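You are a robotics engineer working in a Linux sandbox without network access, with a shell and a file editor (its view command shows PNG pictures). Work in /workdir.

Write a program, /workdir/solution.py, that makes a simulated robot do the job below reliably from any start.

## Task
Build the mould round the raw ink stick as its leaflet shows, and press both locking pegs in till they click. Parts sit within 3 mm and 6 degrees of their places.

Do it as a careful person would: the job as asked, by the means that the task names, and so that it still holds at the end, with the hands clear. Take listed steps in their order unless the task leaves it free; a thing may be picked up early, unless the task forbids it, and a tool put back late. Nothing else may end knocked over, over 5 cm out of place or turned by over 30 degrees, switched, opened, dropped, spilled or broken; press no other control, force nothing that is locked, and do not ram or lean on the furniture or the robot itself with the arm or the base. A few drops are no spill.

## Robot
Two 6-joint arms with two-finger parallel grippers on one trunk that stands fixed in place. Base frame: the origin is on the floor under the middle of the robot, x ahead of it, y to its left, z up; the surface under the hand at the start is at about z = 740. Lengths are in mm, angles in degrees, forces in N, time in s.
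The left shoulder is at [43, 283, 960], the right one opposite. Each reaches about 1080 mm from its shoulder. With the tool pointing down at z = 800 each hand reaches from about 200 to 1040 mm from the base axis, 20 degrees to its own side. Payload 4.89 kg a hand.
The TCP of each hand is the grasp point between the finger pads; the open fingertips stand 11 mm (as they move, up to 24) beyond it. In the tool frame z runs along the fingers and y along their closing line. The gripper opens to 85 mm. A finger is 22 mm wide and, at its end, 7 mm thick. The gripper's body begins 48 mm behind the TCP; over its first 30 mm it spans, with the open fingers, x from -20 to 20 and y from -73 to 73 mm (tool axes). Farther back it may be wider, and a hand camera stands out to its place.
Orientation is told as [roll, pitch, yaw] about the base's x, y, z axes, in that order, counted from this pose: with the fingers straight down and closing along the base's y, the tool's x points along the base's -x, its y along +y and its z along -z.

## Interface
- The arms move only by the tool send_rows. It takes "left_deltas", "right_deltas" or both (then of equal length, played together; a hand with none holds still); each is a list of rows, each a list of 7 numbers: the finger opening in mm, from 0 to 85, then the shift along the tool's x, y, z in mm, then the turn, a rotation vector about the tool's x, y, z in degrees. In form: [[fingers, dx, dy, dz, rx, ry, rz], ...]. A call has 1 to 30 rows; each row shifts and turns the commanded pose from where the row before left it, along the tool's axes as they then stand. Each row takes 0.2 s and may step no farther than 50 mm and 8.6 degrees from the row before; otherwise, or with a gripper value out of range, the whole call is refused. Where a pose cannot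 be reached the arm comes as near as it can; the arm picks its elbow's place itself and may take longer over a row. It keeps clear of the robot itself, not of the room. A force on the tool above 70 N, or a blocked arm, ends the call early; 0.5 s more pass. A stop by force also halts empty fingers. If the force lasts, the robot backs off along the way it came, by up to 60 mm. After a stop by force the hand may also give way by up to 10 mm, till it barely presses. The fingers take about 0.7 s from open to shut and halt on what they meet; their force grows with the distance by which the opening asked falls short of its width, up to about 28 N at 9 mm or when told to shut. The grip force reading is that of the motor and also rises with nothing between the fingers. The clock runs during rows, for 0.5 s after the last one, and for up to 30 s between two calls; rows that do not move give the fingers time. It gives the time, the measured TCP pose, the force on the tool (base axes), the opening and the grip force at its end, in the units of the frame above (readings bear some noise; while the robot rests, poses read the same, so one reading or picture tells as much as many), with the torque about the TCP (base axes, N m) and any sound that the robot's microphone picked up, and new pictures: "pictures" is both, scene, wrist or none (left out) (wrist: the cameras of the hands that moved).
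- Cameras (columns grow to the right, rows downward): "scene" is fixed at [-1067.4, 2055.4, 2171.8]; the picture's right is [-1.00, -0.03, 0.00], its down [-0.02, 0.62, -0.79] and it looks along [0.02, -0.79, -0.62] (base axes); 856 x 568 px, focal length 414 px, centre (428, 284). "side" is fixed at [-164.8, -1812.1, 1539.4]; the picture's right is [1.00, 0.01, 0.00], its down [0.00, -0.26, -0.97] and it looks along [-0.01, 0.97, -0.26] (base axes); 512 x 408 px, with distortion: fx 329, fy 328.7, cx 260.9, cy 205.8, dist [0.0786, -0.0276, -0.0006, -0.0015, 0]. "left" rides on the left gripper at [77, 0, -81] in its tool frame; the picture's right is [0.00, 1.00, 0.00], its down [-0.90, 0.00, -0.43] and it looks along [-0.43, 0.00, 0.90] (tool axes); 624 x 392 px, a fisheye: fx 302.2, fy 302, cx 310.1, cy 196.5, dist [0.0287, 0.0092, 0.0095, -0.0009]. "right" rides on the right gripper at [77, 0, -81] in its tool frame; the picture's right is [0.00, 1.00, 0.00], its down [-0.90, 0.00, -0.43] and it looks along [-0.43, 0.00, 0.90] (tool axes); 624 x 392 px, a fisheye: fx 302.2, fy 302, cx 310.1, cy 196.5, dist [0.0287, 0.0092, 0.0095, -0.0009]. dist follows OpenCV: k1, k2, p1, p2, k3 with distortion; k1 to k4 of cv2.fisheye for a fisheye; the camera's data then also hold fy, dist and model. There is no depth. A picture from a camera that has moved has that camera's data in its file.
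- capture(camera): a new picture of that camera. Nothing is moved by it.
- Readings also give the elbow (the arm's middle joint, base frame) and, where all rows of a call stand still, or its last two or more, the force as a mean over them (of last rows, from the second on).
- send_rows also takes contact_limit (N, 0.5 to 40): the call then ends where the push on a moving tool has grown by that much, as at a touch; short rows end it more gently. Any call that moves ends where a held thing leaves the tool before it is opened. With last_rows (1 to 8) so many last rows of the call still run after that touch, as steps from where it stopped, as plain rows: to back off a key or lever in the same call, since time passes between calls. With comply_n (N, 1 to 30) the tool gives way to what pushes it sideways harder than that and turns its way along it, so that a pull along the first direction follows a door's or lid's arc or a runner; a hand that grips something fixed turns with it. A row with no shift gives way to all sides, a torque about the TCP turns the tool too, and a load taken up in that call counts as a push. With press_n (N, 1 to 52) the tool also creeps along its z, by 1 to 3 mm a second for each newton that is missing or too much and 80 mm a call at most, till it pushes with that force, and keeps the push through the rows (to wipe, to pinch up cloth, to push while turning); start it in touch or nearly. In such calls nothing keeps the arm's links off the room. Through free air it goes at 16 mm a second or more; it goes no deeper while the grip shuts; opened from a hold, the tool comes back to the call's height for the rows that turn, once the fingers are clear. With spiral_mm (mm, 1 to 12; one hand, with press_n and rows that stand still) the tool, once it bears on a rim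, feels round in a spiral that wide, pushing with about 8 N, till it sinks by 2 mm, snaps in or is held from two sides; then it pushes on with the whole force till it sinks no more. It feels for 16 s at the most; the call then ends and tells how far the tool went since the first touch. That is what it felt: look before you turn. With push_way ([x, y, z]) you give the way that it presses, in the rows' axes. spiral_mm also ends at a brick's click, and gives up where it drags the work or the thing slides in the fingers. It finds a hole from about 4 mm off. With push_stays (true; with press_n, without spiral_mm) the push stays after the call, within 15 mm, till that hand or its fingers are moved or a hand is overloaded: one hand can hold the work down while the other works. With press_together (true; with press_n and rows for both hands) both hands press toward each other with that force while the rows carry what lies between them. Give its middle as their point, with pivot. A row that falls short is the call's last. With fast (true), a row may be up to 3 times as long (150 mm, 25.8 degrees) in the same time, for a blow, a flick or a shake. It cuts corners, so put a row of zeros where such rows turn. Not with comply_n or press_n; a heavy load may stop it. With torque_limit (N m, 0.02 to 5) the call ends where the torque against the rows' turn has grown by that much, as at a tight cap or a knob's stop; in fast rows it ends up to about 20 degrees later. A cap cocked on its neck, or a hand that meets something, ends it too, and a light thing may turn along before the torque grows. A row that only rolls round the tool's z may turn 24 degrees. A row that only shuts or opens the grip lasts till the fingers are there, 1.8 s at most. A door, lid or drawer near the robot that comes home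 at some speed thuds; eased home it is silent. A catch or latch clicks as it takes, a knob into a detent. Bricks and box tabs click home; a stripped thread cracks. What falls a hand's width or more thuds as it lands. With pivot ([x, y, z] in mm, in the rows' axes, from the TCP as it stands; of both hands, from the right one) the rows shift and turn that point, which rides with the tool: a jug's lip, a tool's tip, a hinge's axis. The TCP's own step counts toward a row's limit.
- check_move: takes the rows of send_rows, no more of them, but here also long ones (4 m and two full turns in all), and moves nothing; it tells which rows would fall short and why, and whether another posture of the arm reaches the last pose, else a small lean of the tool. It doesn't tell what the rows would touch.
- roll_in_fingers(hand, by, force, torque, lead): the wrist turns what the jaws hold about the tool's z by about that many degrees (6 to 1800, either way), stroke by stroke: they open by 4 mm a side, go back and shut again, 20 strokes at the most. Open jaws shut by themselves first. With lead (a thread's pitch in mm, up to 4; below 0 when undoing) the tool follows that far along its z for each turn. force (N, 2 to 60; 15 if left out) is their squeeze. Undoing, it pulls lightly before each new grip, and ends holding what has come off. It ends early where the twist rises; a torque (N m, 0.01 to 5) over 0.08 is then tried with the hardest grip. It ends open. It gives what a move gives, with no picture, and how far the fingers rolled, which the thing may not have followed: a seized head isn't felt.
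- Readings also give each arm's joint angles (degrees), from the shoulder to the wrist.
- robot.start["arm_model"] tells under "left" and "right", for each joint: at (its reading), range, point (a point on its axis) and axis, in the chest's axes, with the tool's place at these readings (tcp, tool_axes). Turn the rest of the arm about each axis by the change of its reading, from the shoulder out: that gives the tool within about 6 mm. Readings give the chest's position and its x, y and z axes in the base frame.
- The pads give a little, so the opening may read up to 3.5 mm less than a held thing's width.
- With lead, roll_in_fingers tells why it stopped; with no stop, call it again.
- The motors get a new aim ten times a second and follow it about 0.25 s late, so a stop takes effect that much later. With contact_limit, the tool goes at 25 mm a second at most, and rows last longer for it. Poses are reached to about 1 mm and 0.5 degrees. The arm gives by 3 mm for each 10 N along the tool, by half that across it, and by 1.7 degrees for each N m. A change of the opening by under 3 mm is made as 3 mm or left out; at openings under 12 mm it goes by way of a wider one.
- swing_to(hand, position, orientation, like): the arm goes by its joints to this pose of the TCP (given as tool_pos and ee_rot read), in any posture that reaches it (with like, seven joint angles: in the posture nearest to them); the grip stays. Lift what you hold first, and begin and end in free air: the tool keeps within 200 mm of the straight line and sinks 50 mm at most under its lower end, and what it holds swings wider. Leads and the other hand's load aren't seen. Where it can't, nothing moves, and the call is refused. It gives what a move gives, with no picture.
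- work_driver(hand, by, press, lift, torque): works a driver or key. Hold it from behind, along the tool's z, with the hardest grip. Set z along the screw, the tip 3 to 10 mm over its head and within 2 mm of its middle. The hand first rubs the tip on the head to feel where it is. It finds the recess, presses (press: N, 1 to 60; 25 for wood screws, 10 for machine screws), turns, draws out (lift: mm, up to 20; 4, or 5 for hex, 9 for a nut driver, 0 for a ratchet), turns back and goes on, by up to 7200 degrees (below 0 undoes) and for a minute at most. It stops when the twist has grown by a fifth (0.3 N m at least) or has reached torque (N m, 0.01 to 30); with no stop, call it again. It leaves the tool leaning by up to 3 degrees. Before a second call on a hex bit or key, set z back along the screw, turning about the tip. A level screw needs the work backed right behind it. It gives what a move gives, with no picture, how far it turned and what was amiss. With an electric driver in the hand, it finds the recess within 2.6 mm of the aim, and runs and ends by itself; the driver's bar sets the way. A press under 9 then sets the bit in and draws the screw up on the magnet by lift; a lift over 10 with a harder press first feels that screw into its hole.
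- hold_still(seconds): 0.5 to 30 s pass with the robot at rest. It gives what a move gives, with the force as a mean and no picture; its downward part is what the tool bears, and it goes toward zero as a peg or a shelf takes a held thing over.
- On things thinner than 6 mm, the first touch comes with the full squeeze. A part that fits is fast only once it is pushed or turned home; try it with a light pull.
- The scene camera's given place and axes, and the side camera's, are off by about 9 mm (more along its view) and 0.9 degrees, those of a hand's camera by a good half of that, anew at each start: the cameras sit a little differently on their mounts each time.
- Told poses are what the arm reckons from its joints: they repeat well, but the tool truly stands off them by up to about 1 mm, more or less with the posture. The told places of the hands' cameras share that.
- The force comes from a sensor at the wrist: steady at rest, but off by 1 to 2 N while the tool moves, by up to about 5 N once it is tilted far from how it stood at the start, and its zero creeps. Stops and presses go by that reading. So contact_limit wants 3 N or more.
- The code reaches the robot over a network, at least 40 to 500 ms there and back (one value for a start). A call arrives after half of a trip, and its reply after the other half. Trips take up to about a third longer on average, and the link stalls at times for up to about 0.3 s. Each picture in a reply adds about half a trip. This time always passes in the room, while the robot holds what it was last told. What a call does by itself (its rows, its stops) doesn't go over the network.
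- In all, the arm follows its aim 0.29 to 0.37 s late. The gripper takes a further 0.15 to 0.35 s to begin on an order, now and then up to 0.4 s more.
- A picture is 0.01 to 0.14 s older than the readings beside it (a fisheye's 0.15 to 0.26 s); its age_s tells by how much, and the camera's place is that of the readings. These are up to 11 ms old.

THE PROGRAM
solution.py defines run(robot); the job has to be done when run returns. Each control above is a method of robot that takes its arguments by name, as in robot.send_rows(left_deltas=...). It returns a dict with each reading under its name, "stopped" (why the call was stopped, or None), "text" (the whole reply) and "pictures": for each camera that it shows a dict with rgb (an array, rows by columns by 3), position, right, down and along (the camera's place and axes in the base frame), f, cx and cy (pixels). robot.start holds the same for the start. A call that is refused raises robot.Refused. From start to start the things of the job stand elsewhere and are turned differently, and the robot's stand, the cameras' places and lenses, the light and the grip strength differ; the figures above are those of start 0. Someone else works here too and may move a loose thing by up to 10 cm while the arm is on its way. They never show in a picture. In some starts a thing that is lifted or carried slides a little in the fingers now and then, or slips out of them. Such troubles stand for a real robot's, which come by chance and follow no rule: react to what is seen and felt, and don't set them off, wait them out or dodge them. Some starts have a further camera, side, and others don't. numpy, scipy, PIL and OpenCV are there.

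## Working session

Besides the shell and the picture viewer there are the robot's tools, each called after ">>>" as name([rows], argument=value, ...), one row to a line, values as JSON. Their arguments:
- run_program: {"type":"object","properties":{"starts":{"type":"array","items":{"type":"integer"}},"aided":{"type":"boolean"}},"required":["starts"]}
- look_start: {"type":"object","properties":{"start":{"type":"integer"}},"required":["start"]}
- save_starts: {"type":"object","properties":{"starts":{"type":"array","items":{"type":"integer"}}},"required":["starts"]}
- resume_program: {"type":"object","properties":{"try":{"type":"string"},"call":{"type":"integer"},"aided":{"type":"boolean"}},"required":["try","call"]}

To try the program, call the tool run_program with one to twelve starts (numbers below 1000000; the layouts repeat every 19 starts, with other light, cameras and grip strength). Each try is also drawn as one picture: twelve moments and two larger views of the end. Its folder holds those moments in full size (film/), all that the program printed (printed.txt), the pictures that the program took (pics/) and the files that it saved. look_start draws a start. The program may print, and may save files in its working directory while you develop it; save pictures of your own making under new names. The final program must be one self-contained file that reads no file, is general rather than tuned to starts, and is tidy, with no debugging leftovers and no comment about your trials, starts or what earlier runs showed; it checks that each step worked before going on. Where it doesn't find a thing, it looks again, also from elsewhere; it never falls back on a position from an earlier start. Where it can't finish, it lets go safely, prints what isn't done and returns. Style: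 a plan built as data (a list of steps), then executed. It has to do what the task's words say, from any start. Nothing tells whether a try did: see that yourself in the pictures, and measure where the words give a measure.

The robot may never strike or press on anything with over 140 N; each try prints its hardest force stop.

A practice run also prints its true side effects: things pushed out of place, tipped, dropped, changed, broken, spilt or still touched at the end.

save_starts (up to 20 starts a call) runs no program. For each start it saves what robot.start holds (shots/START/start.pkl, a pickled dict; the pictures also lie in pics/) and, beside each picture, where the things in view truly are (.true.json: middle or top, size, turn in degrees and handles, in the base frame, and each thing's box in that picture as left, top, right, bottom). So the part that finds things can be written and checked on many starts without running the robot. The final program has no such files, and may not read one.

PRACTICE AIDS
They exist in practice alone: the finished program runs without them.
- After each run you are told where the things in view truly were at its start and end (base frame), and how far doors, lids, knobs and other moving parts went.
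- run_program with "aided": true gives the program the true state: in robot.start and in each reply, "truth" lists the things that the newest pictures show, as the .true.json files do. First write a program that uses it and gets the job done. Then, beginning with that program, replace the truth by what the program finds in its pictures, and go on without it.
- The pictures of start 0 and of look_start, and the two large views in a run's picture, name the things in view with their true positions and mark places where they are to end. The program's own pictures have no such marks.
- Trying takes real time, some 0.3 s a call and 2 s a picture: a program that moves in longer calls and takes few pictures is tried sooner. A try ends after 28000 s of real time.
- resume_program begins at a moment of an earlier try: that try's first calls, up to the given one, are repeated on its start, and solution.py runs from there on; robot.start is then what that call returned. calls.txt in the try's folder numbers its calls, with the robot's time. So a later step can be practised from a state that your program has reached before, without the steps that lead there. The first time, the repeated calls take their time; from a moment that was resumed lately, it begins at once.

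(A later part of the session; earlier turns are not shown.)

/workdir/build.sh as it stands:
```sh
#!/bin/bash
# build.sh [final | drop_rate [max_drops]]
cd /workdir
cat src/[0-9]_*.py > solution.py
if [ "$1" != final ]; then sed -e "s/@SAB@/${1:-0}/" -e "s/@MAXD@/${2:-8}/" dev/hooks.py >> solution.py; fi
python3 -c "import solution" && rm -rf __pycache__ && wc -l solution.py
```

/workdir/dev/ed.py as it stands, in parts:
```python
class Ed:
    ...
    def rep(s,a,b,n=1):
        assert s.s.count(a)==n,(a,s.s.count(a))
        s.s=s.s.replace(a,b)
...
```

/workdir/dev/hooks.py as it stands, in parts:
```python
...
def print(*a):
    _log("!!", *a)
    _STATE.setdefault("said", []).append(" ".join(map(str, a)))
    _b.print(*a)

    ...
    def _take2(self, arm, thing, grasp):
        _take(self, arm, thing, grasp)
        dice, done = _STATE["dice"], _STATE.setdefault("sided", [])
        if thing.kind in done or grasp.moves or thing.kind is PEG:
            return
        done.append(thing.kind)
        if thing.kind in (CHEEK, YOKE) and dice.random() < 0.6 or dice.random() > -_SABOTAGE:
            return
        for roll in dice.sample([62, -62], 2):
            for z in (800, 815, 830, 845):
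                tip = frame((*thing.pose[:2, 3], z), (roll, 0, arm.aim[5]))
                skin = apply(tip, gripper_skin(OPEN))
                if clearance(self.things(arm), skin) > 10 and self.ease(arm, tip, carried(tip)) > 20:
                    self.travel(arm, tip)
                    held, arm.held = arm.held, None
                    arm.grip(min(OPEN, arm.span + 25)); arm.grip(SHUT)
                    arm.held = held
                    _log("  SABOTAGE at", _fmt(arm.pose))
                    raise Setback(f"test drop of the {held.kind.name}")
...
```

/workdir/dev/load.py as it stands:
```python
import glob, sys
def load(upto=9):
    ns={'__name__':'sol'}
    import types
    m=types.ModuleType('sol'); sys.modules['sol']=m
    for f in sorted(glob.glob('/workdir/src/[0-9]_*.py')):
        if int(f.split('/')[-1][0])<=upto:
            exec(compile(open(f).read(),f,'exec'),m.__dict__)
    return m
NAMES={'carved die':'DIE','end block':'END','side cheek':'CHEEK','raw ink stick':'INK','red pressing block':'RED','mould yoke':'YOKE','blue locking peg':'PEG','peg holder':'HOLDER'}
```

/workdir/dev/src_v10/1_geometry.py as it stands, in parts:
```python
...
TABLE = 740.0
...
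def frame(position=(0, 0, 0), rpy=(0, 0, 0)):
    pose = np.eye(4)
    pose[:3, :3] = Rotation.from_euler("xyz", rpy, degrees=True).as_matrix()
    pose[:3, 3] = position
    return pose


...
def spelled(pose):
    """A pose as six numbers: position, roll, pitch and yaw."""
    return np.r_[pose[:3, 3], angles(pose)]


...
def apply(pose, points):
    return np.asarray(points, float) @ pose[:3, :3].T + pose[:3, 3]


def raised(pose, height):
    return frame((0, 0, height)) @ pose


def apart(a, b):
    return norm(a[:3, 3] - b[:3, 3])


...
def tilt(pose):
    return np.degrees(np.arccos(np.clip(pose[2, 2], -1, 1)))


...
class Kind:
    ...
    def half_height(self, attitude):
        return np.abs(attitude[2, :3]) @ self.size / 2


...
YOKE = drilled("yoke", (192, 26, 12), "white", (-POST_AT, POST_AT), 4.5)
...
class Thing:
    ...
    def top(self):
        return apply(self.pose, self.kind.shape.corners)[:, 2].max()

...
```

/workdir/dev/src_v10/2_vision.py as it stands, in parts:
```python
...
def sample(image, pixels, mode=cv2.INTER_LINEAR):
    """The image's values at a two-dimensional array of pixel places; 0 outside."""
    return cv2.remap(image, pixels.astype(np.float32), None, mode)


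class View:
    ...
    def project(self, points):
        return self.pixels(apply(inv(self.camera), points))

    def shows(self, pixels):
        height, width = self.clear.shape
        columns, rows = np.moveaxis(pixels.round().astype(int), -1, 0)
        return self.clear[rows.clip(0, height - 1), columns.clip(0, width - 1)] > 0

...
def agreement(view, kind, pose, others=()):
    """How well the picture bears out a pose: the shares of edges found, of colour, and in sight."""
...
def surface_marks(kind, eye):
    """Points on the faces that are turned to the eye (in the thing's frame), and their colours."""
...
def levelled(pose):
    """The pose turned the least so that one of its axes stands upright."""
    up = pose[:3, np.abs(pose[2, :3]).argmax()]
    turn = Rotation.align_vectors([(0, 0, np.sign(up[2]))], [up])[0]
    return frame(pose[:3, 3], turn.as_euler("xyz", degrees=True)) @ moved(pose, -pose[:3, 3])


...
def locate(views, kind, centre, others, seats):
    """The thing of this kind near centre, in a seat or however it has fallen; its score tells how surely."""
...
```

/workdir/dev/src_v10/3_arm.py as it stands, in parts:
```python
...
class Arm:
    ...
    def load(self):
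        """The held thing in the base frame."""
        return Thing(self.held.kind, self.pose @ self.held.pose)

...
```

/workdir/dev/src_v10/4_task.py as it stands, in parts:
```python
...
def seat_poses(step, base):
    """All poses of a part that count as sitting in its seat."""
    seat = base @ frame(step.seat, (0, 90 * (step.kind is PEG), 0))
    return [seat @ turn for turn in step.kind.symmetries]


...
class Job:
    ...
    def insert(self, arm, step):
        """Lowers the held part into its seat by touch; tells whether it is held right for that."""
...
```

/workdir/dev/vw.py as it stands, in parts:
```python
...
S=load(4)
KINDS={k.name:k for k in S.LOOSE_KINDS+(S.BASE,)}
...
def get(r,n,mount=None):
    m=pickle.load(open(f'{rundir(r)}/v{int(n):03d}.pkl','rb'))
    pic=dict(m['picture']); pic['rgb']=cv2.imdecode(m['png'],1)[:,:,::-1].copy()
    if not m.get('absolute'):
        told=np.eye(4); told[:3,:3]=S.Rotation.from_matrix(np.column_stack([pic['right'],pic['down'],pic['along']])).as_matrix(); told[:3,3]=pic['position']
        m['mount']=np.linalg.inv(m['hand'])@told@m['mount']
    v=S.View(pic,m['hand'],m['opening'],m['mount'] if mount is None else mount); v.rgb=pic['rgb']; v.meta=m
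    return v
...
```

```bash
cd /workdir; cat src/2_vision.py
```

```text
# ---------------------------------------------------------------- vision

# Colours as log(R/G), log(G/B) and log brightness, relative to the table: lit from above, then shaded.
COLOURS = {
    "table": [(0.0, 0.0, 0.0), (0.03, 0.02, -0.35), (0.03, 0.0, -0.75), (0.13, 0.14, -0.05),
              (0.13, 0.14, -0.35)],
    "white": [(0.13, 0.09, 0.35)],
    "paper": [(0.13, 0.09, 0.35), (0.13, 0.12, 0.05), (0.13, 0.14, -0.35)],
    "black": [(0.16, 0.11, -0.8), (0.16, 0.11, -1.3)],
    "pale": [(0.29, 0.38, 0.12), (0.35, 0.45, -0.55)],
    "copper": [(0.43, 0.40, -0.13), (0.48, 0.44, -0.75)],
    "brown": [(0.40, 0.31, -0.46), (0.42, 0.33, -1.15)],
    "yellow": [(0.28, 0.71, 0.0), (0.30, 0.85, -0.7)],
    "red": [(0.78, 0.19, -0.3), (0.88, 0.14, -1.1)],
    "blue": [(-0.12, -0.26, -0.3), (-0.14, -0.30, -0.8)],
}
COLOUR_SCALE = np.array([1.0, 1.0, 0.35])
GRID, GRID_CORNER = 2.0, (420, -540)


def table_grid(height, half_width=-GRID_CORNER[1]):
    x, y = np.meshgrid(np.arange(GRID_CORNER[0], 1000, GRID), np.arange(-half_width, half_width, GRID), indexing="ij")
    return np.dstack([x, y, np.full(x.shape, height)])


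def sample(image, pixels, mode=cv2.INTER_LINEAR):
    """The image's values at a two-dimensional array of pixel places; 0 outside."""
    return cv2.remap(image, pixels.astype(np.float32), None, mode)


class View:
    """A picture of a hand camera, with the hand's pose and the camera's pose on the hand, its mount."""

    def __init__(self, picture, hand, opening, mount):
        self.hand, self.opening = hand, opening
        self.focal = np.array([picture["f"], picture["fy"]], float)
        self.centre = np.array([picture["cx"], picture["cy"]], float)
        self.lens = np.array(picture["dist"], float)
        self.image = cv2.GaussianBlur(picture["rgb"].astype(np.float32), (0, 0), 0.6) + 4
        self.remount(mount)
        self.image *= 150 / self.table_colour()
        logs = np.log(cv2.GaussianBlur(self.image, (0, 0), 0.6) / 150)
        red, green, blue = np.moveaxis(logs, 2, 0)
        tone = np.dstack([red - green, green - blue, logs.mean(2)]) * COLOUR_SCALE
        shades = [(name, i, shade) for name, row in COLOURS.items() for i, shade in enumerate(row)]
        misfit = np.array([((tone - shade * COLOUR_SCALE) ** 2).sum(2) for _, _, shade in shades], np.float32)
        like = np.exp((misfit.min(0) - misfit) / 0.006)
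        self.lit = {name: like[k].astype(np.float16) for k, (name, i, _) in enumerate(shades) if i == 0}
        self.any_shade = {name: like[[n == name for n, _, _ in shades]].max(0).astype(np.float16)
                          for name in COLOURS}

    def remount(self, mount):
        self.camera = self.hand @ mount
        self.eye = self.camera[:3, 3]
        height, width = self.image.shape[:2]
        covered = np.ones((height, width), np.uint8)
        covered[3:-3, 3:-3] = 0
        for size, centre in finger_boxes(self.opening):
            pixels = self.project(apply(self.hand, box_skin(size, centre, 10)))
            cv2.fillConvexPoly(covered, cv2.convexHull(pixels.round().astype(np.int32)), 1)
        self.clear = 1 - cv2.dilate(covered, np.ones((5, 5), np.uint8))

    def table_colour(self):
        pixels = self.project(table_grid(TABLE, 380)[15::2, ::2]).reshape(-1, 2)
        pixels = np.unique(pixels[self.shows(pixels)].round().astype(int), axis=0)
        colours = self.image[pixels[:, 1], pixels[:, 0]] if len(pixels) > 300 else self.image[self.clear > 0]
        blueness = np.log(colours[:, 2] / colours[:, 0])
        bluish = colours[np.abs(blueness - np.percentile(blueness, 88)) < 0.07]
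        return np.median(bluish[bluish.sum(1) >= np.median(bluish.sum(1))], axis=0)

    def pixels(self, points):
        """Pixel places of points given in the camera's frame."""
        radius = np.hypot(points[..., 0], points[..., 1]) + 1e-9
        angle = np.arctan2(radius, points[..., 2])
        bent = angle * np.polyval([*self.lens[::-1], 1], np.minimum(angle, 1.5) ** 2)
        return points[..., :2] * (bent / radius)[..., None] * self.focal + self.centre

    def project(self, points):
        return self.pixels(apply(inv(self.camera), points))

    def shows(self, pixels):
        height, width = self.clear.shape
        columns, rows = np.moveaxis(pixels.round().astype(int), -1, 0)
        return self.clear[rows.clip(0, height - 1), columns.clip(0, width - 1)] > 0

    def likeness(self, colour, pixels, lit=False):
        """How like the colour the picture is at these places, from 0 to 1; 0 where it is covered."""
        layer = (self.lit if lit else self.any_shade)[colour].astype(np.float32) * self.clear
        return sample(layer, pixels.reshape(-1, *pixels.shape[-2:])).reshape(pixels.shape[:-1])

    def unhidden(self, points, others):
        seen = np.ones(len(points), bool)
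        for other in others:
            back = inv(other.pose)
            seen &= ~other.kind.shape.hides(apply(back, points), apply(back, self.eye))
        return seen

    def edges(self, shape, pose, others):
        """The shape's edge points in sight, their pixels, the edges' normals there, and their share."""
        index = shape.outline(apply(inv(pose), self.eye))
        total = max(1, len(index))
        points = apply(pose, shape.points[index])
        index = index[self.shows(self.project(points)) & self.unhidden(points, others)]
        points = shape.points[index]
        pixels = self.project(apply(pose, points))
        along = self.project(apply(pose, points + 0.1 * shape.tangents[index])) - pixels
        normals = along[:, ::-1] * (1, -1) / (norm(along, axis=1, keepdims=True) + 1e-9)
        return points, pixels, normals, len(index) / total

    def nearest_edges(self, pixels, normals, reach):
        """Offset along each normal to the strongest edge within reach, and that edge's strength."""
        if not len(pixels):
            return np.zeros(0), np.zeros(0)
        half = int(np.ceil(2 * reach)) + 3
        steps = np.arange(-half, half + 1) / 2
        lines = pixels[:, None] + steps[:, None] * normals[:, None]
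        along = (normals[:, ::-1] * (1, -1))[:, None]
        profile = sum(sample(self.image, lines + side * along, cv2.INTER_CUBIC) for side in (-1, 0, 1)) / 3
        slope = norm(profile[:, 2:] - profile[:, :-2], axis=2)
        before, here, after, steps = slope[:, :-2], slope[:, 1:-1], slope[:, 2:], steps[2:-2]
        merit = here * np.exp(-0.5 * (steps / reach) ** 2) * (here >= np.maximum(before, after))
        rows, peak = np.arange(len(pixels)), merit.argmax(1)
        a, b, c = before[rows, peak], here[rows, peak], after[rows, peak]
        offset = steps[peak] + np.clip(0.25 * (a - c) / (a - 2 * b + c - 1e-6), -0.25, 0.25)
        return offset, b * (merit.max(1) > 0)

    def scale(self, pose):
        """Pixels for each mm at a pose."""
        return self.focal[0] / norm(pose[:3, 3] - self.eye)


def fit_edges(views, shape, poses_at, start, spread, reaches, others=(), begin=None):
    """Adjusts the unknowns till the shape's edges lie on those of the pictures.

    poses_at(unknowns) gives the shape's pose in each camera's frame; spread tells how far each
    unknown may be expected to lie from start; reaches are the widths of the searches in mm.
    """
    unknowns, spread = np.array(start if begin is None else begin, float), np.array(spread, float)
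    for reach in reaches:
        matches = []
        for view, pose in zip(views, poses_at(unknowns)):
            pose = view.camera @ pose
            width = max(1.5, reach * view.scale(pose))
            points, pixels, normals, _ = view.edges(shape, pose, others)
            offset, strength = view.nearest_edges(pixels, normals, width)
            matches.append((points, pixels + offset[:, None] * normals, normals,
                            np.clip(strength / 30, 0, 1) * (strength > 6), np.full(len(points), width / 3)))
        trust, tolerance = (np.concatenate([match[k] for match in matches]) for k in (3, 4))

        def misses(values):
            return np.concatenate([((view.pixels(apply(pose, points)) - found) * normals).sum(1)
                                   for view, pose, (points, found, normals, _, _)
                                   in zip(views, poses_at(values), matches)])

        miss = misses(unknowns)
        slopes = np.column_stack([(misses(unknowns + 0.01 * step) - miss) / 0.01
                                  for step in np.eye(len(unknowns))])
        change = np.zeros(len(unknowns))
        for slack in (3, 2, 1, 1):
            weight = trust / (1 + ((miss + slopes @ change) / (slack * tolerance)) ** 2)
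            change = -np.linalg.solve(slopes.T * weight @ slopes + np.diag(spread ** -2),
                                      slopes.T * weight @ miss + (unknowns - start) / spread ** 2)
        unknowns += change
    return unknowns


def fit_pose(views, kind, guess, spread, reaches, others=(), axes=np.eye(3)):
    """The pose near the guess that fits best; spread is along and about the given axes."""
    pivot = np.eye(4)
    pivot[:3, :3], pivot[:3, 3] = axes, guess[:3, 3]
    rest, backs = inv(pivot) @ guess, [inv(view.camera) for view in views]

    def pose_at(values):
        return pivot @ frame(values[:3], values[3:]) @ rest

    return pose_at(fit_edges(views, kind.shape, lambda values: [back @ pose_at(values) for back in backs],
                             np.zeros(6), spread, reaches, others))


def face_marks(kind):
    """Points on and just outside a thing's upper face (in its frame), and the colours of the former."""
    size = np.array(kind.size, float)
    if kind is PEG:
        inside = [(x, y) for x in (-17, -12, -7) for y in (-5, 0, 5)] + [(x, 0) for x in range(0, 20, 3)]
        outside = [(x, y) for x in (-17, -9) for y in (-15, 15)] + [(-27, 0), (2, 8), (2, -8)]
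        colours, top = ["blue"] * 9 + ["yellow"] * 7, 2.0
    else:
        skin = box_skin((size[0] + 9, size[1] + 9, 0), (0, 0, 0), 7)[:, :2]
        outside = np.unique(skin[(np.abs(skin) > size[:2] / 2 + 4).any(1)], axis=0)
        inside = list(itertools.product(*(np.linspace(2.5 - s / 2, s / 2 - 2.5, int(np.clip(s / 8, 4, 12)))
                                          for s in size[:2])))
        colours, top = [kind.colour] * len(inside), 0.0 if kind is BASE else size[2] / 2
    inside, outside = (np.c_[points, np.full(len(points), top)] for points in (inside, outside))
    return inside, outside, np.array(colours)


def agreement(view, kind, pose, others=()):
    """How well the picture bears out a pose: the shares of edges found, of colour, and in sight."""
    _, pixels, normals, in_sight = view.edges(kind.shape, pose, others)
    if len(pixels) < 12:
        return 0.0, 0.0, 0.0
    offset, strength = view.nearest_edges(pixels, normals, max(2.0, 1.2 * view.scale(pose)))
    found = np.mean((np.abs(offset) < max(0.9, 0.6 * view.scale(pose))) & (strength > 8))
    points, colours = surface_marks(kind, apply(inv(pose), view.eye))
    points = apply(pose, points)
    pixels = view.project(points)
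    seen = view.shows(pixels) & view.unhidden(points, others)
    like = np.zeros(len(points))
    for colour in set(colours):
        like[colours == colour] = view.likeness(colour, pixels[colours == colour])
    return found, like[seen].mean() if seen.any() else 0.0, in_sight


def surface_marks(kind, eye):
    """Points on the faces that are turned to the eye (in the thing's frame), and their colours."""
    if kind is PEG:
        across = np.r_[0, eye[1:]] / (norm(eye[1:]) + 1e-9)
        along = np.r_[np.linspace(-18, -6, 7), np.linspace(4, 19, 7)]
        points = np.outer(along, (1, 0, 0)) + np.outer(np.where(along < 0, 9.5, 3.8), across)
        return points, np.where(along < 0, "blue", "yellow")
    size = np.array(kind.size, float)
    centre = np.array([0, 0, -size[2] / 2 * (kind is BASE)])
    facing = np.abs(eye - centre) / norm(eye - centre) * size.prod() / size
    faces = []
    for axis in np.nonzero(facing > 0.5 * facing.max())[0]:
        normal = np.eye(3)[axis] * np.sign((eye - centre)[axis])
        faces.append(box_skin((size - 5) * (normal == 0), centre + normal * size / 2, 6))
    points = np.vstack(faces)
    return points, np.full(len(points), kind.colour)


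def spot(view, kind, others=()):
    """The patches of a thing's colour and outline in the picture, as things that lie roughly there."""
    inside, outside, colours = face_marks(kind)
    grid = table_grid(TABLE - kind.shape.corners[:, 2].min() + inside[0, 2])
    pixels = view.project(grid)
    margin = int(max(kind.size) / 2 / GRID) + 12
    layers = {colour: np.pad(view.likeness(colour, pixels, lit=kind is not PEG), margin)
              for colour in set(colours)}
    body = cv2.blur(sum(layers.values()), (5, 5))[margin:-margin, margin:-margin]
    cells = np.argwhere(body > 0.4)
    cells = cells[view.unhidden(grid[cells[:, 0], cells[:, 1]], others)]
    if len(cells) > 4000:
        cells = cells[(cells % 2 == 0).all(1)]
    if not len(cells):
        return []

    def cover(colour, marks, yaw):
        offsets = (apply(frame(rpy=(0, 0, yaw)), marks)[:, :2] / GRID).round().astype(int)
        spots = cells[:, None] + margin + offsets
        return layers[colour][spots[..., 0], spots[..., 1]].mean(1)

    yaws = range(0, 360 if kind is PEG else 180, 4 if kind.size[0] > 90 else 9)
    scores = np.array([np.mean([cover(colour, inside[colours == colour], yaw) for colour in layers], axis=0)
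                       - cover(kind.colour, outside, yaw) for yaw in yaws])
    places = grid[cells[:, 0], cells[:, 1]] - (0, 0, inside[0, 2])
    merits, things = scores.max(0), []
    while merits.max() > 0.35 and len(things) < kind.count + 3:
        k = merits.argmax()
        things.append(Thing(kind, frame(places[k], (0, 0, yaws[scores[:, k].argmax()])), merits[k]))
        merits[things[-1].distance(places) < 3] = 0
    return things


def spot_leaflets(views, base):
    """The leaflets behind the base, each known by its foot: a long line with paper behind and table before it."""
    grid, foot = table_grid(TABLE, 1000), 0
    for view in views:
        pixels = view.project(grid)
        paper, table = view.likeness("paper", pixels), view.likeness("table", pixels)
        foot = np.maximum(foot, paper * np.roll(table * (1 - paper), 5, axis=0))
    foot[grid[..., 0] < base[0, 3] + PLATE[1] / 2] = 0
    yaws, scores, half = range(80, 101), [], int(LEAFLET.size[0] / 2 / GRID)
    for yaw in yaws:
        rise = round(half / np.tan(np.radians(yaw)))
        line = cv2.line(np.zeros((41, 2 * half + 1), np.float32), (0, 20 - rise), (2 * half, 20 + rise), 1)
        scores.append(cv2.filter2D(foot, -1, line / line.sum(), borderType=cv2.BORDER_CONSTANT))
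    scores, leaflets = np.array(scores), []
    while scores.max() > 0.6:
        turn, row, column = np.unravel_index(scores.argmax(), scores.shape)
        leaflets.append(Thing(LEAFLET, frame(grid[row, column], (0, 0, yaws[turn])), scores.max()))
        scores[:, max(0, row - 25):, max(0, column - 2 * half):column + 2 * half] = 0
    return leaflets


ON_TABLE = (5, 5, 0.3, 0.1, 0.1, 6)


def measure(view, kind, guess, others=(), spread=ON_TABLE, reaches=(4, 3, 2, 1, 0.5, 0.5)):
    """The thing near the guess, scored by how well the picture bears it out."""
    pose = fit_pose([view], kind, guess, spread, reaches, others)
    found, colour, in_sight = agreement(view, kind, pose, others)
    return Thing(kind, pose, found * min(1.0, colour / 0.6) * min(1.0, in_sight / 0.6))


def detect(view, kind, others):
    return [measure(view, kind, rough.pose, others) for rough in spot(view, kind, others)]


def distinct(things):
    """The best scored things that do not run into each other."""
    kept = []
    for thing in sorted(things, key=lambda thing: -thing.score):
        if all(thing.gap(other) > -3 for other in kept):
            kept.append(thing)
    return kept


def slide_onto_edges(view, kind, guess, shifts):
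    """Of the poses guess @ shift, the one whose edges lie on the most contrast."""
    points, _, normals, _ = view.edges(kind.shape, guess, ())
    if not len(points):
        return guess
    soft = cv2.GaussianBlur(view.image, (0, 0), 1.2)
    poses = inv(view.camera) @ guess @ np.array(shifts)
    pixels = view.pixels(points @ poses[:, :3, :3].transpose(0, 2, 1) + poses[:, None, :3, 3])
    contrast = norm(sample(soft, pixels + 1.5 * normals) - sample(soft, pixels - 1.5 * normals), axis=2)
    return guess @ shifts[(np.minimum(contrast, 40) * view.shows(pixels)).sum(1).argmax()]


def sight_base(view):
    """The base as a camera sees it whose mount is not known yet."""
    shifts = [frame((u, v, z), (0, 0, yaw)) for u, v, z, yaw
              in itertools.product(range(-40, 41, 4), range(-12, 13, 3), (-12, 0, 12), range(-6, 7, 2))]
    found = [Thing(BASE, np.eye(4), 0)]
    for base in spot(view, BASE)[:2]:
        for _ in range(2):
            base = measure(view, BASE, slide_onto_edges(view, BASE, base.pose, shifts), spread=(10, 10, 15, 1, 1, 4))
            found.append(base)
    return max(found, key=lambda thing: thing.score)


def calibrate(views, sightings):
    """The correction of the camera's mount and the base's pose that fit all views of the base at once."""
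    first = sightings[0]
    sightings = [min((pose, pose @ frame(rpy=(0, 0, 180))), key=lambda pose: askew(pose, first))
                 for pose in sightings]
    corners = [apply(inv(view.camera) @ pose, BASE.shape.corners) for view, pose in zip(views, sightings)]
    backs = [inv(view.camera) for view in views]
    start = np.r_[np.zeros(6), first[:2, 3], TABLE + PLATE[2], 0, 0, angles(first)[2]]
    spread = np.array((8, 8, 12, 1, 1, 1, 15, 15, 0.5, 0.1, 0.1, 4))

    def poses_at(values):
        return [inv(posed(values[:6])) @ back @ posed(values[6:]) for back in backs]

    def misses(values):
        return np.concatenate([(values - start) / spread] + [
            (apply(pose, BASE.shape.corners) - seen).ravel() / 3 for pose, seen in zip(poses_at(values), corners)])

    rough = least_squares(misses, start, loss="cauchy").x
    values = fit_edges(views, BASE.shape, poses_at, start, spread, (3, 2, 1, 0.5, 0.5), begin=rough)
    return posed(values[:6]), posed(values[6:])


def colour_volume(views, colour, cells, others):
    """For each cell of a grid in space, how well the views agree that it has this colour."""
    likes, seen = [], []
    for view in views:
        layer = view.any_shade[colour].astype(np.float32)
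        for other in others:
            if other.kind.colour == colour:
                outline = view.project(apply(other.pose, other.kind.shape.points)).round().astype(np.int32)
                cv2.fillConvexPoly(layer, cv2.convexHull(outline), 0.4)
        pixels = view.project(cells)
        seen.append(view.shows(pixels))
        likes.append(sample(layer, pixels.reshape(-1, *pixels.shape[-2:])).reshape(cells.shape[:-1]) * seen[-1])
    likes, seen = np.array(likes), np.array(seen)
    likely = np.sort(likes, axis=0)[-2] > 0.3
    points, likes, seen = cells[likely], likes[:, likely], seen[:, likely]
    seen &= [view.unhidden(points, others) for view in views]
    free = np.all([other.distance(points) > 0 for other in others], axis=0)
    volume = np.zeros(cells.shape[:-1], np.float32)
    volume[likely] = free * ((likes * seen).sum(0) / np.maximum(seen.sum(0), 2)) ** 2
    return volume


def fill_volume(views, kind, centre, others):
    """Poses of a thing that fill the cells of its colour around centre, the best first."""
    pitch, reach, count = 3.0, 150, 600
    corner = np.r_[centre[:2] - reach, TABLE - pitch]
    cells = corner + pitch * np.moveaxis(np.indices(np.r_[2 * reach, 2 * reach, 110] // int(pitch)), 0, -1)
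    if kind is PEG:
        marks = [("blue", box_skin((10, 10, 10), (-12, 0, 0), 5), 0.6),
                 ("yellow", np.outer(range(0, 20, 3), (1, 0, 0)), 0.4),
                 ("blue", box_skin((26, 28, 28), (-13, 0, 0), 9), -0.5)]
    else:
        marks = [(kind.colour, box_skin(np.subtract(kind.size, 5), 0, 9), 1.0),
                 (kind.colour, box_skin(np.add(kind.size, 8), 0, 12), -0.7)]
    volumes = {colour: np.pad(colour_volume(views, colour, cells[1:-1, 1:-1, 1:-1], others), 1)
               for colour in {mark[0] for mark in marks}}
    weights = cv2.blur(volumes[kind.colour], (4, 4)).ravel().astype(float) ** 4
    if weights.max() < 0.005:
        return []

    def merit(places, turns):
        total = 0
        for colour, points, weight in marks:
            spots = points @ turns.as_matrix().transpose(0, 2, 1) + places[:, None]
            index = ((spots - corner) / pitch).round().astype(int).clip(0, np.subtract(cells.shape[:3], 1))
            total += weight * volumes[colour][index[..., 0], index[..., 1], index[..., 2]].mean(1)
        return total

    dice = np.random.default_rng(0)
    places = cells.reshape(-1, 3)[dice.choice(len(weights), count, p=weights / weights.sum())]
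    turns = Rotation.from_euler("xyz", dice.normal(size=(count, 3)) * (300, 20, 300), degrees=True)
    merits = merit(places, turns)
    for stride in np.geomspace(1, 0.1, 80):
        shift = turns.apply(dice.normal(size=(count, 3)) * np.add(kind.size, 30) / 9 * stride)
        twist = dice.normal(size=(count, 3)) * np.array([1, 25 / kind.size[0], 25 / kind.size[0]]) * 0.7 * stride
        trial = merit(places + shift, turns * Rotation.from_rotvec(twist))
        better = (trial > merits)[:, None]
        places, turns = places + shift * better, turns * Rotation.from_rotvec(twist * better)
        merits = np.maximum(merits, trial)
    return [frame(places[k], turns[k].as_euler("xyz", degrees=True)) for k in np.argsort(-merits) if merits[k] > 0.15]


def levelled(pose):
    """The pose turned the least so that one of its axes stands upright."""
    up = pose[:3, np.abs(pose[2, :3]).argmax()]
    turn = Rotation.align_vectors([(0, 0, np.sign(up[2]))], [up])[0]
    return frame(pose[:3, 3], turn.as_euler("xyz", degrees=True)) @ moved(pose, -pose[:3, 3])


def measure_freely(views, kind, guess, others, reaches=(4, 2, 1), spread=(6, 6, 6, 12, 12, 12)):
    """The thing near the guess, in any attitude, scored by how well all the views bear it out."""
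    pose = fit_pose(views, kind, guess, spread, reaches, others)
    found, colour, in_sight = np.array([agreement(view, kind, pose, others) for view in views]).T
    score = (found * np.minimum(1, colour / 0.6)) @ in_sight / max(in_sight.sum(), 0.4 * len(views))
    solid = kind.shape.points[kind.shape.points[:, 0] < -4] if kind is PEG else kind.shape.points
    depth = -clearance(others, apply(pose, solid))
    return Thing(kind, pose, score - 0.1 * max(0, depth - 1.5))


def is_turned_over(views, die, others):
    """Whether the die's carving is on the face that its pose takes for the plain one."""
    evidence = 0.0
    for view in views:
        way = apply(inv(die.pose), view.eye)
        facing = way[2] / norm(way)
        points = apply(die.pose, box_skin((36, 14, 0), (0, 0, 6 * np.sign(facing)), 1))
        pixels = view.project(points)
        seen = view.shows(pixels) & view.unhidden(points, others)
        if abs(facing) > 0.25 and seen.mean() > 0.3:
            brightness = sample(view.image, pixels[None, seen])[0].sum(1)
            evidence += facing * min(brightness.std() / brightness.mean() - 0.055, 0.055)
    return evidence < 0


def locate(views, kind, centre, others, seats):
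    """The thing of this kind near centre, in a seat or however it has fallen; its score tells how surely."""
    others = [other for other in others if norm(other.pose[:2, 3] - centre[:2]) < 200 + other.kind.shape.radius]
    roughs = []
    for pose in fill_volume(views, kind, centre, others):
        if len(roughs) < 4 and all(apart(pose, kept) > 5 or abs(pose[:3, 0] @ kept[:3, 0]) < 0.98 for kept in roughs):
            roughs.append(pose)
    turns = [frame(rpy=(roll, pitch, 0)) for roll in ((0,) if kind is PEG else (0, 45, 90, 135))
             for pitch in ((0, 90) if kind is END else (0,))]
    guesses = seats + [guess for pose in roughs for turn in turns for guess in (pose @ turn, levelled(pose @ turn))]
    found = sorted((measure_freely(views, kind, guess, others) for guess in guesses), key=lambda thing: -thing.score)
    found = [measure_freely(views, kind, thing.pose, others, (2, 1, 0.5, 0.5)) for thing in found[:4]]
    for seat in seats:
        found.append(measure_freely(views, kind, seat, others, (1.5, 0.8, 0.5), (0.3, 0.3, 0.3, 0.2, 0.2, 0.3)))
        found[-1].score *= kind.faintness
    thing = max(found, key=lambda thing: thing.score, default=Thing(kind, np.eye(4), 0))
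    if kind is DIE and is_turned_over(views, thing, others):
        thing.pose = thing.pose @ ATTITUDES[1]
    return thing
```

```bash
cd /workdir; cat dev/t_loc.py; ls runs/*/loc*.pkl | wc -l; python3 - <<'EOF'
import sys; sys.path.insert(0,'/workdir/dev')
from vw import *
ims=[];ls=[]
true=S.frame((595,-99.4,753),(90,0,93.3))
for n in range(110,115):
    v=get('053_start605',n); c=v.project(true[:3,3]).astype(int)
    M=np.array([[1,0,125-c[0]],[0,1,125-c[1]]],float)
    ims.append(cv2.warpAffine(v.rgb[:,:,::-1].copy(),M,(250,250)))
    lay=np.dstack([v.any_shade[k].astype(np.float32) for k in('table','paper','white')])
    ls.append(cv2.warpAffine((lay*255).astype(np.uint8),M,(250,250)))
    pts,_=S.surface_marks(S.YOKE,S.apply(np.linalg.inv(true),v.eye)); w=S.apply(true,pts); px=v.project(w); ok=v.shows(px)
    logs=np.log(S.sample(v.image,px[None,ok])[0]/150); tone=np.c_[logs[:,0]-logs[:,1],logs[:,1]-logs[:,2],logs.mean(1)]; top=w[ok,2]>765
    print(n,np.round(S.agreement(v,S.YOKE,true),2),'top',np.median(tone[top],0).round(2) if top.any() else None,'side',np.median(tone[~top],0).round(2) if (~top).any() else None)
cv2.imwrite('view/v.png',np.vstack([np.hstack(ims),np.hstack(ls)]))
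EOF
```

```text
import sys,time; sys.path.insert(0,'/workdir/dev')
from vw import *
KINDS.update({k.name:k for k in (S.PINS,S.LEAFLET)})
def case(f):
    d=pickle.load(open(f,'rb')); run=f.split('/')[-2]
    return [get(run,n) for n in d['views']],KINDS[d['kind']],d['centre'],[S.Thing(KINDS[n],p) for n,p in d['others']],d
def truths(views,kind):
    w=kind.name.split()
    return {(tuple(t['centre']),t['yaw'],t['tilt']) for v in views for t in (v.meta['truth'] or []) if w[0] in t['name'] and w[-1] in t['name']}
if __name__=='__main__':
  for pat in sys.argv[1:]:
    for f in sorted(glob.glob(f'/workdir/runs/{pat}.pkl')):
        views,kind,centre,others,d=case(f)
        t=time.time(); r=S.locate(views,kind,centre,others)
        tr=[x for x in truths(views,kind) if not any(o.kind is kind and np.linalg.norm(o.pose[:3,3]-x[0])<5 for o in others)]
        near=min(tr,key=lambda x:np.linalg.norm(r.pose[:3,3]-x[0]),default=None)
        print(f[14:],f"{r.score:.2f} (was {d['found'][0]:.2f})",S.spelled(r.pose).round(0).tolist(),'tilt',round(S.tilt(r.pose)),'TRUE',near,'err',None if near is None else round(np.linalg.norm(r.pose[:3,3]-near[0]),1),f"{time.time()-t:.0f}s")
520
110 [0.43 1.   0.99] top [0.14 0.09 0.31] side None
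111 [0.96 0.78 1.  ] top [0.15 0.1  0.19] side None
112 [0.15 0.02 1.  ] top None side [ 0.01  0.   -0.43]
113 [0.17 0.03 1.  ] top None side [ 0.01 -0.   -0.42]
114 [0.78 1.   1.  ] top [0.15 0.1  0.23] side None
```

View /workdir/view/v.png

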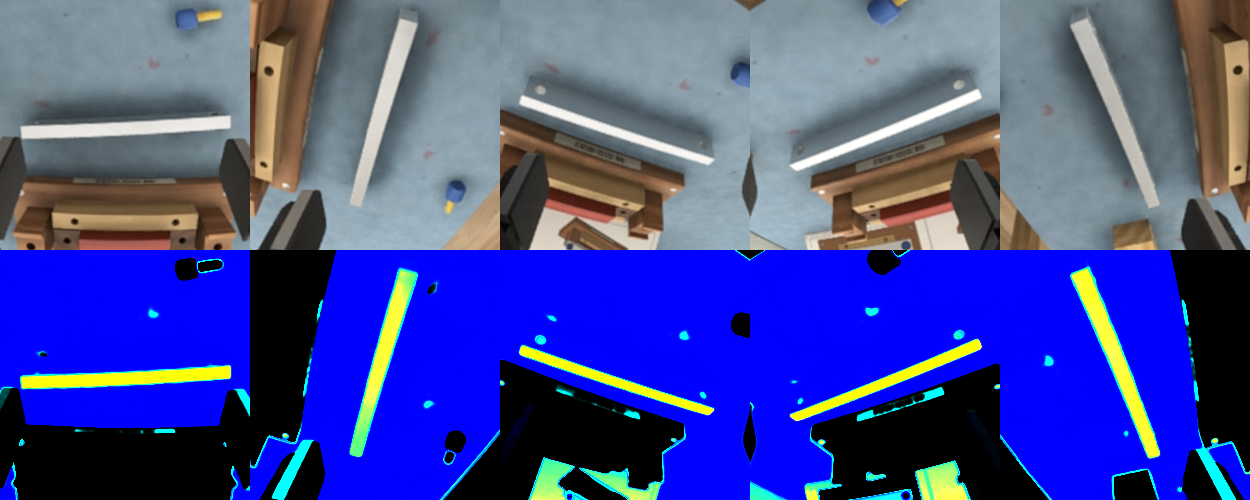

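```bash
cd /workdir; python3 - <<'EOF'
import sys; sys.path.insert(0,'/workdir/dev')
from ed import Ed
with Ed('src/2_vision.py') as rep:
    rep('''    points, colours = surface_marks(kind, apply(inv(pose), view.eye))
    points = apply(pose, points)
''','''    # The yoke's upright faces take on the table's colour, so its upper face alone may do.
    eyes = [view.eye] + [pose[:3, 3] + (0, 0, 1000)] * (kind is YOKE)
    return found, max(colour_share(view, kind, pose, eye, others) for eye in eyes), in_sight


def colour_share(view, kind, pose, eye, others):
    """How well the faces that are turned to the eye show the thing's colour."""
    points, colours = surface_marks(kind, apply(inv(pose), eye))
    points = apply(pose, points)
''')
    rep("    return found, like[seen].mean() if seen.any() else 0.0, in_sight\n","    return like[seen].mean() if seen.any() else 0.0\n")
    rep('''    guesses = seats + [guess for pose in roughs for turn in turns for guess in (pose @ turn, levelled(pose @ turn))]
''','''    guesses = list(seats)
    for pose, turn in itertools.product(roughs, turns):
        level = levelled(pose @ turn)
        fall = level[2, 3] - TABLE - kind.half_height(level)
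        guesses += [pose @ turn, level] + [raised(level, -fall)] * (3 < abs(fall) < 20)
''')
EOF
sed -i 's/\[raised(level, -fall)\] \* (3 < abs(fall) < 20)/([raised(level, -fall)] if 3 < abs(fall) < 20 else [])/' src/2_vision.py
cat > dev/t_loc2.py <<'EOF'
"""t_loc2.py SRC part/of OUT [kind]: locate on the logged cases that have the truth"""
import sys,time,types,glob,pickle,os; sys.path.insert(0,'/workdir/dev')
import vw, numpy as np
m=types.ModuleType('sol2'); sys.modules['sol2']=m
for f in sorted(glob.glob(f'/workdir/{sys.argv[1]}/[0-9]_*.py')): exec(compile(open(f).read(),f,'exec'),m.__dict__)
S=vw.S=m; KINDS={k.name:k for k in S.LOOSE_KINDS+(S.BASE,S.PINS,S.LEAFLET)}
part,of=map(int,sys.argv[2].split('/')); out={}
fs=sorted(glob.glob('/workdir/runs/*/loc*.pkl')); fs=[f for f in fs if len(sys.argv)<5 or sys.argv[4] in os.path.basename(f)]
for f in fs[part::of]:
    d=pickle.load(open(f,'rb')); run=f.split('/')[-2]; kind=KINDS[d['kind']]
    metas=[pickle.load(open(f'/workdir/runs/{run}/v{n:03d}.pkl','rb')) for n in d['views']]
    others=[S.Thing(KINDS[n],p) for n,p in d['others']]; w=kind.name.split()
    tr={(tuple(t['centre']),t['yaw'],t['tilt']) for mm in metas for t in (mm['truth'] or []) if w[0] in t['name'] and w[-1] in t['name']}
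    tr=[x for x in tr if not any(o.kind is kind and np.linalg.norm(o.pose[:3,3]-x[0])<5 for o in others)]
    if not any(mm['truth'] for mm in metas): continue
    views=[vw.get(run,n) for n in d['views']]; base=metas[0]['base']
    seats=[S.raised(S.seat_poses(s,base)[0],s.drop*(kind is S.PEG)) for s in S.PLAN if s.kind is kind and s.action=='fit']
    seats=[p for p in seats if not any(o.kind is kind and S.apart(o.pose,p)<15 for o in others)]
    t=time.time(); r=S.locate(views,kind,d['centre'],others,seats)
    near=min(tr,key=lambda x:np.linalg.norm(r.pose[:3,3]-x[0]),default=None)
    out[f[14:]]=dict(score=r.score,pose=S.spelled(r.pose),tilt=S.tilt(r.pose),true=near,err=None if near is None else np.linalg.norm(r.pose[:3,3]-near[0]),
        off=None if near is None else np.linalg.norm(d['centre'][:2]-near[0][:2]),t=time.time()-t)
    pickle.dump(out,open(sys.argv[3],'wb'))
EOF
cat > dev/t_loc3.py <<'EOF'
import sys,pickle,glob,numpy as np
def rd(p):
    o={}
    for f in glob.glob(p): o.update(pickle.load(open(f,'rb')))
    return o
A,B=rd(sys.argv[1]),rd(sys.argv[2]); import collections; c=collections.Counter()
def verdict(r):
    if r['score']<=0.4: return 'none' if r['off'] is None or r['off']>130 else 'MISS'
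    return 'ok' if r['err'] is not None and r['err']<3.5 else 'WRONG'
for k in sorted(A):
    if k not in B: continue
    a,b=verdict(A[k]),verdict(B[k]); c[a,b]+=1
    if a!=b or b in('MISS','WRONG') and len(sys.argv)>3: print(k,a,'%.2f'%A[k]['score'],'->',b,'%.2f'%B[k]['score'],B[k]['pose'].round().tolist(),B[k]['true'])
print(dict(c),'time',np.mean([A[k]['t'] for k in A]).round(1),np.mean([B[k]['t'] for k in B]).round(1))
EOF
export OMP_NUM_THREADS=1 OPENBLAS_NUM_THREADS=1; ls runs/*/loc*yok*.pkl | wc -l
python3 dev/t_loc2.py dev/src_v10 0/1 /tmp/y_old.pkl yok & python3 dev/t_loc2.py src 0/1 /tmp/y_new.pkl yok; wait; python3 dev/t_loc3.py /tmp/y_old.pkl /tmp/y_new.pkl all
```

```text
43
053_start605/loc110_yok15.pkl WRONG 0.46 -> ok 0.82 [595.0, -100.0, 752.0, -91.0, -0.0, 93.0] ((595.0, -99.0, 753.0), 93.0, 90)
053_start605/loc116_yok15.pkl MISS 0.33 -> ok 0.82 [594.0, -100.0, 752.0, -90.0, -0.0, 93.0] ((595.0, -99.0, 753.0), 93.0, 90)
053_start605/loc133_yok14.pkl MISS 0.33 -> ok 0.81 [594.0, -100.0, 752.0, 90.0, 0.0, 93.0] ((595.0, -99.0, 753.0), 93.0, 90)
053_start605/loc163_yok14.pkl MISS 0.39 -> ok 0.83 [595.0, -100.0, 752.0, -90.0, -0.0, 93.0] ((595.0, -99.0, 753.0), 93.0, 90)
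053_start605/loc195_yok14.pkl MISS 0.32 -> ok 0.81 [594.0, -100.0, 752.0, 90.0, -0.0, -87.0] ((595.0, -99.0, 753.0), 93.0, 90)
053_start605/loc225_yok14.pkl MISS 0.35 -> ok 0.80 [595.0, -100.0, 752.0, -90.0, 0.0, -87.0] ((595.0, -99.0, 753.0), 93.0, 90)
053_start605/loc257_yok14.pkl MISS 0.31 -> ok 0.79 [594.0, -100.0, 752.0, 90.0, 0.0, 93.0] ((595.0, -99.0, 753.0), 93.0, 90)
053_start605/loc287_yok14.pkl MISS 0.40 -> ok 0.82 [595.0, -100.0, 752.0, -91.0, -0.0, 93.0] ((595.0, -99.0, 753.0), 93.0, 90)
{('ok', 'ok'): 3, ('WRONG', 'ok'): 1, ('MISS', 'ok'): 7, ('none', 'none'): 23} time 2.9 3.5
```

```bash
cd /workdir; export OMP_NUM_THREADS=1 OPENBLAS_NUM_THREADS=1
python3 dev/t_loc2.py dev/src_v10 0/1 /tmp/a_old.pkl & python3 dev/t_loc2.py src 0/1 /tmp/a_new.pkl; wait; python3 dev/t_loc3.py /tmp/a_old.pkl /tmp/a_new.pkl all
```

```text
Still running in the background as job /tmp/bash_jobs.1000/b156ab440685 (pid 14346).
```

```bash
cut -c1-200 /tmp/bash_jobs.1000/b156ab440685/stdout; tail -3 /tmp/bash_jobs.1000/b156ab440685/stderr
```

```text
011_start1/loc078_car12.pkl MISS 0.05 -> MISS 0.05 [698.0, -101.0, 766.0, -0.0, -0.0, 90.0] ((697.0, -100.0, 766.0), -90.0, 0)
011_start1/loc078_ink13.pkl WRONG 0.61 -> WRONG 0.61 [696.0, -103.0, 786.0, 134.0, 0.0, -90.0] ((693.0, -98.0, 783.0), 90.0, 115)
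011_start1/loc083_car12.pkl MISS 0.01 -> MISS 0.01 [699.0, -100.0, 775.0, 17.0, 1.0, 89.0] ((697.0, -100.0, 766.0), -90.0, 0)
011_start1/loc088_car12.pkl MISS 0.00 -> MISS 0.00 [699.0, -101.0, 766.0, -0.0, -0.0, 90.0] ((697.0, -100.0, 766.0), -90.0, 0)
046_start70032/loc027_car14.pkl WRONG 0.63 -> WRONG 0.63 [768.0, -62.0, 766.0, 1.0, 0.0, -152.0] ((774.0, -59.0, 766.0), 28.0, 0)
047_start416/loc023_pre15.pkl MISS 0.20 -> MISS 0.20 [796.0, -51.0, 790.0, -30.0, -0.0, 90.0] ((797.0, -50.0, 793.0), -90.0, 0)
047_start416/loc027_pre15.pkl MISS 0.36 -> MISS 0.36 [797.0, -50.0, 794.0, 10.0, -0.0, 90.0] ((797.0, -50.0, 793.0), -90.0, 0)
053_start605/loc110_yok15.pkl WRONG 0.46 -> ok 0.82 [595.0, -100.0, 752.0, -91.0, -0.0, 93.0] ((595.0, -99.0, 753.0), 93.0, 90)
053_start605/loc116_yok15.pkl MISS 0.33 -> ok 0.82 [594.0, -100.0, 752.0, -90.0, -0.0, 93.0] ((595.0, -99.0, 753.0), 93.0, 90)
053_start605/loc133_yok14.pkl MISS 0.33 -> ok 0.81 [594.0, -100.0, 752.0, 90.0, 0.0, 93.0] ((595.0, -99.0, 753.0), 93.0, 90)
053_start605/loc163_yok14.pkl MISS 0.39 -> ok 0.83 [595.0, -100.0, 752.0, -90.0, -0.0, 93.0] ((595.0, -99.0, 753.0), 93.0, 90)
053_start605/loc195_yok14.pkl MISS 0.32 -> ok 0.81 [594.0, -100.0, 752.0, 90.0, -0.0, -87.0] ((595.0, -99.0, 753.0), 93.0, 90)
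053_start605/loc225_yok14.pkl MISS 0.35 -> ok 0.80 [595.0, -100.0, 752.0, -90.0, 0.0, -87.0] ((595.0, -99.0, 753.0), 93.0, 90)
053_start605/loc257_yok14.pkl MISS 0.31 -> ok 0.79 [594.0, -100.0, 752.0, 90.0, 0.0, 93.0] ((595.0, -99.0, 753.0), 93.0, 90)
053_start605/loc287_yok14.pkl MISS 0.40 -> ok 0.82 [595.0, -100.0, 752.0, -91.0, -0.0, 93.0] ((595.0, -99.0, 753.0), 93.0, 90)
{('ok', 'ok'): 133, ('MISS', 'MISS'): 5, ('WRONG', 'WRONG'): 2, ('none', 'none'): 44, ('WRONG', 'ok'): 1, ('MISS', 'ok'): 7} time 3.1 3.3
```

```bash
cd /workdir; sed -i 's/if thing.kind in (CHEEK, YOKE) and dice.random() < 0.6 or dice.random() > -_SABOTAGE:/if dice.random() > -_SABOTAGE:/' dev/hooks.py; ./build.sh -0.8; awk 'length>120' src/*.py; rm -rf dev/src_v10; cp -r src dev/src_v10; df -h /workdir | tail -1
```

```text
1903 solution.py
/dev/vda        252G   12G   70G  15% /
```

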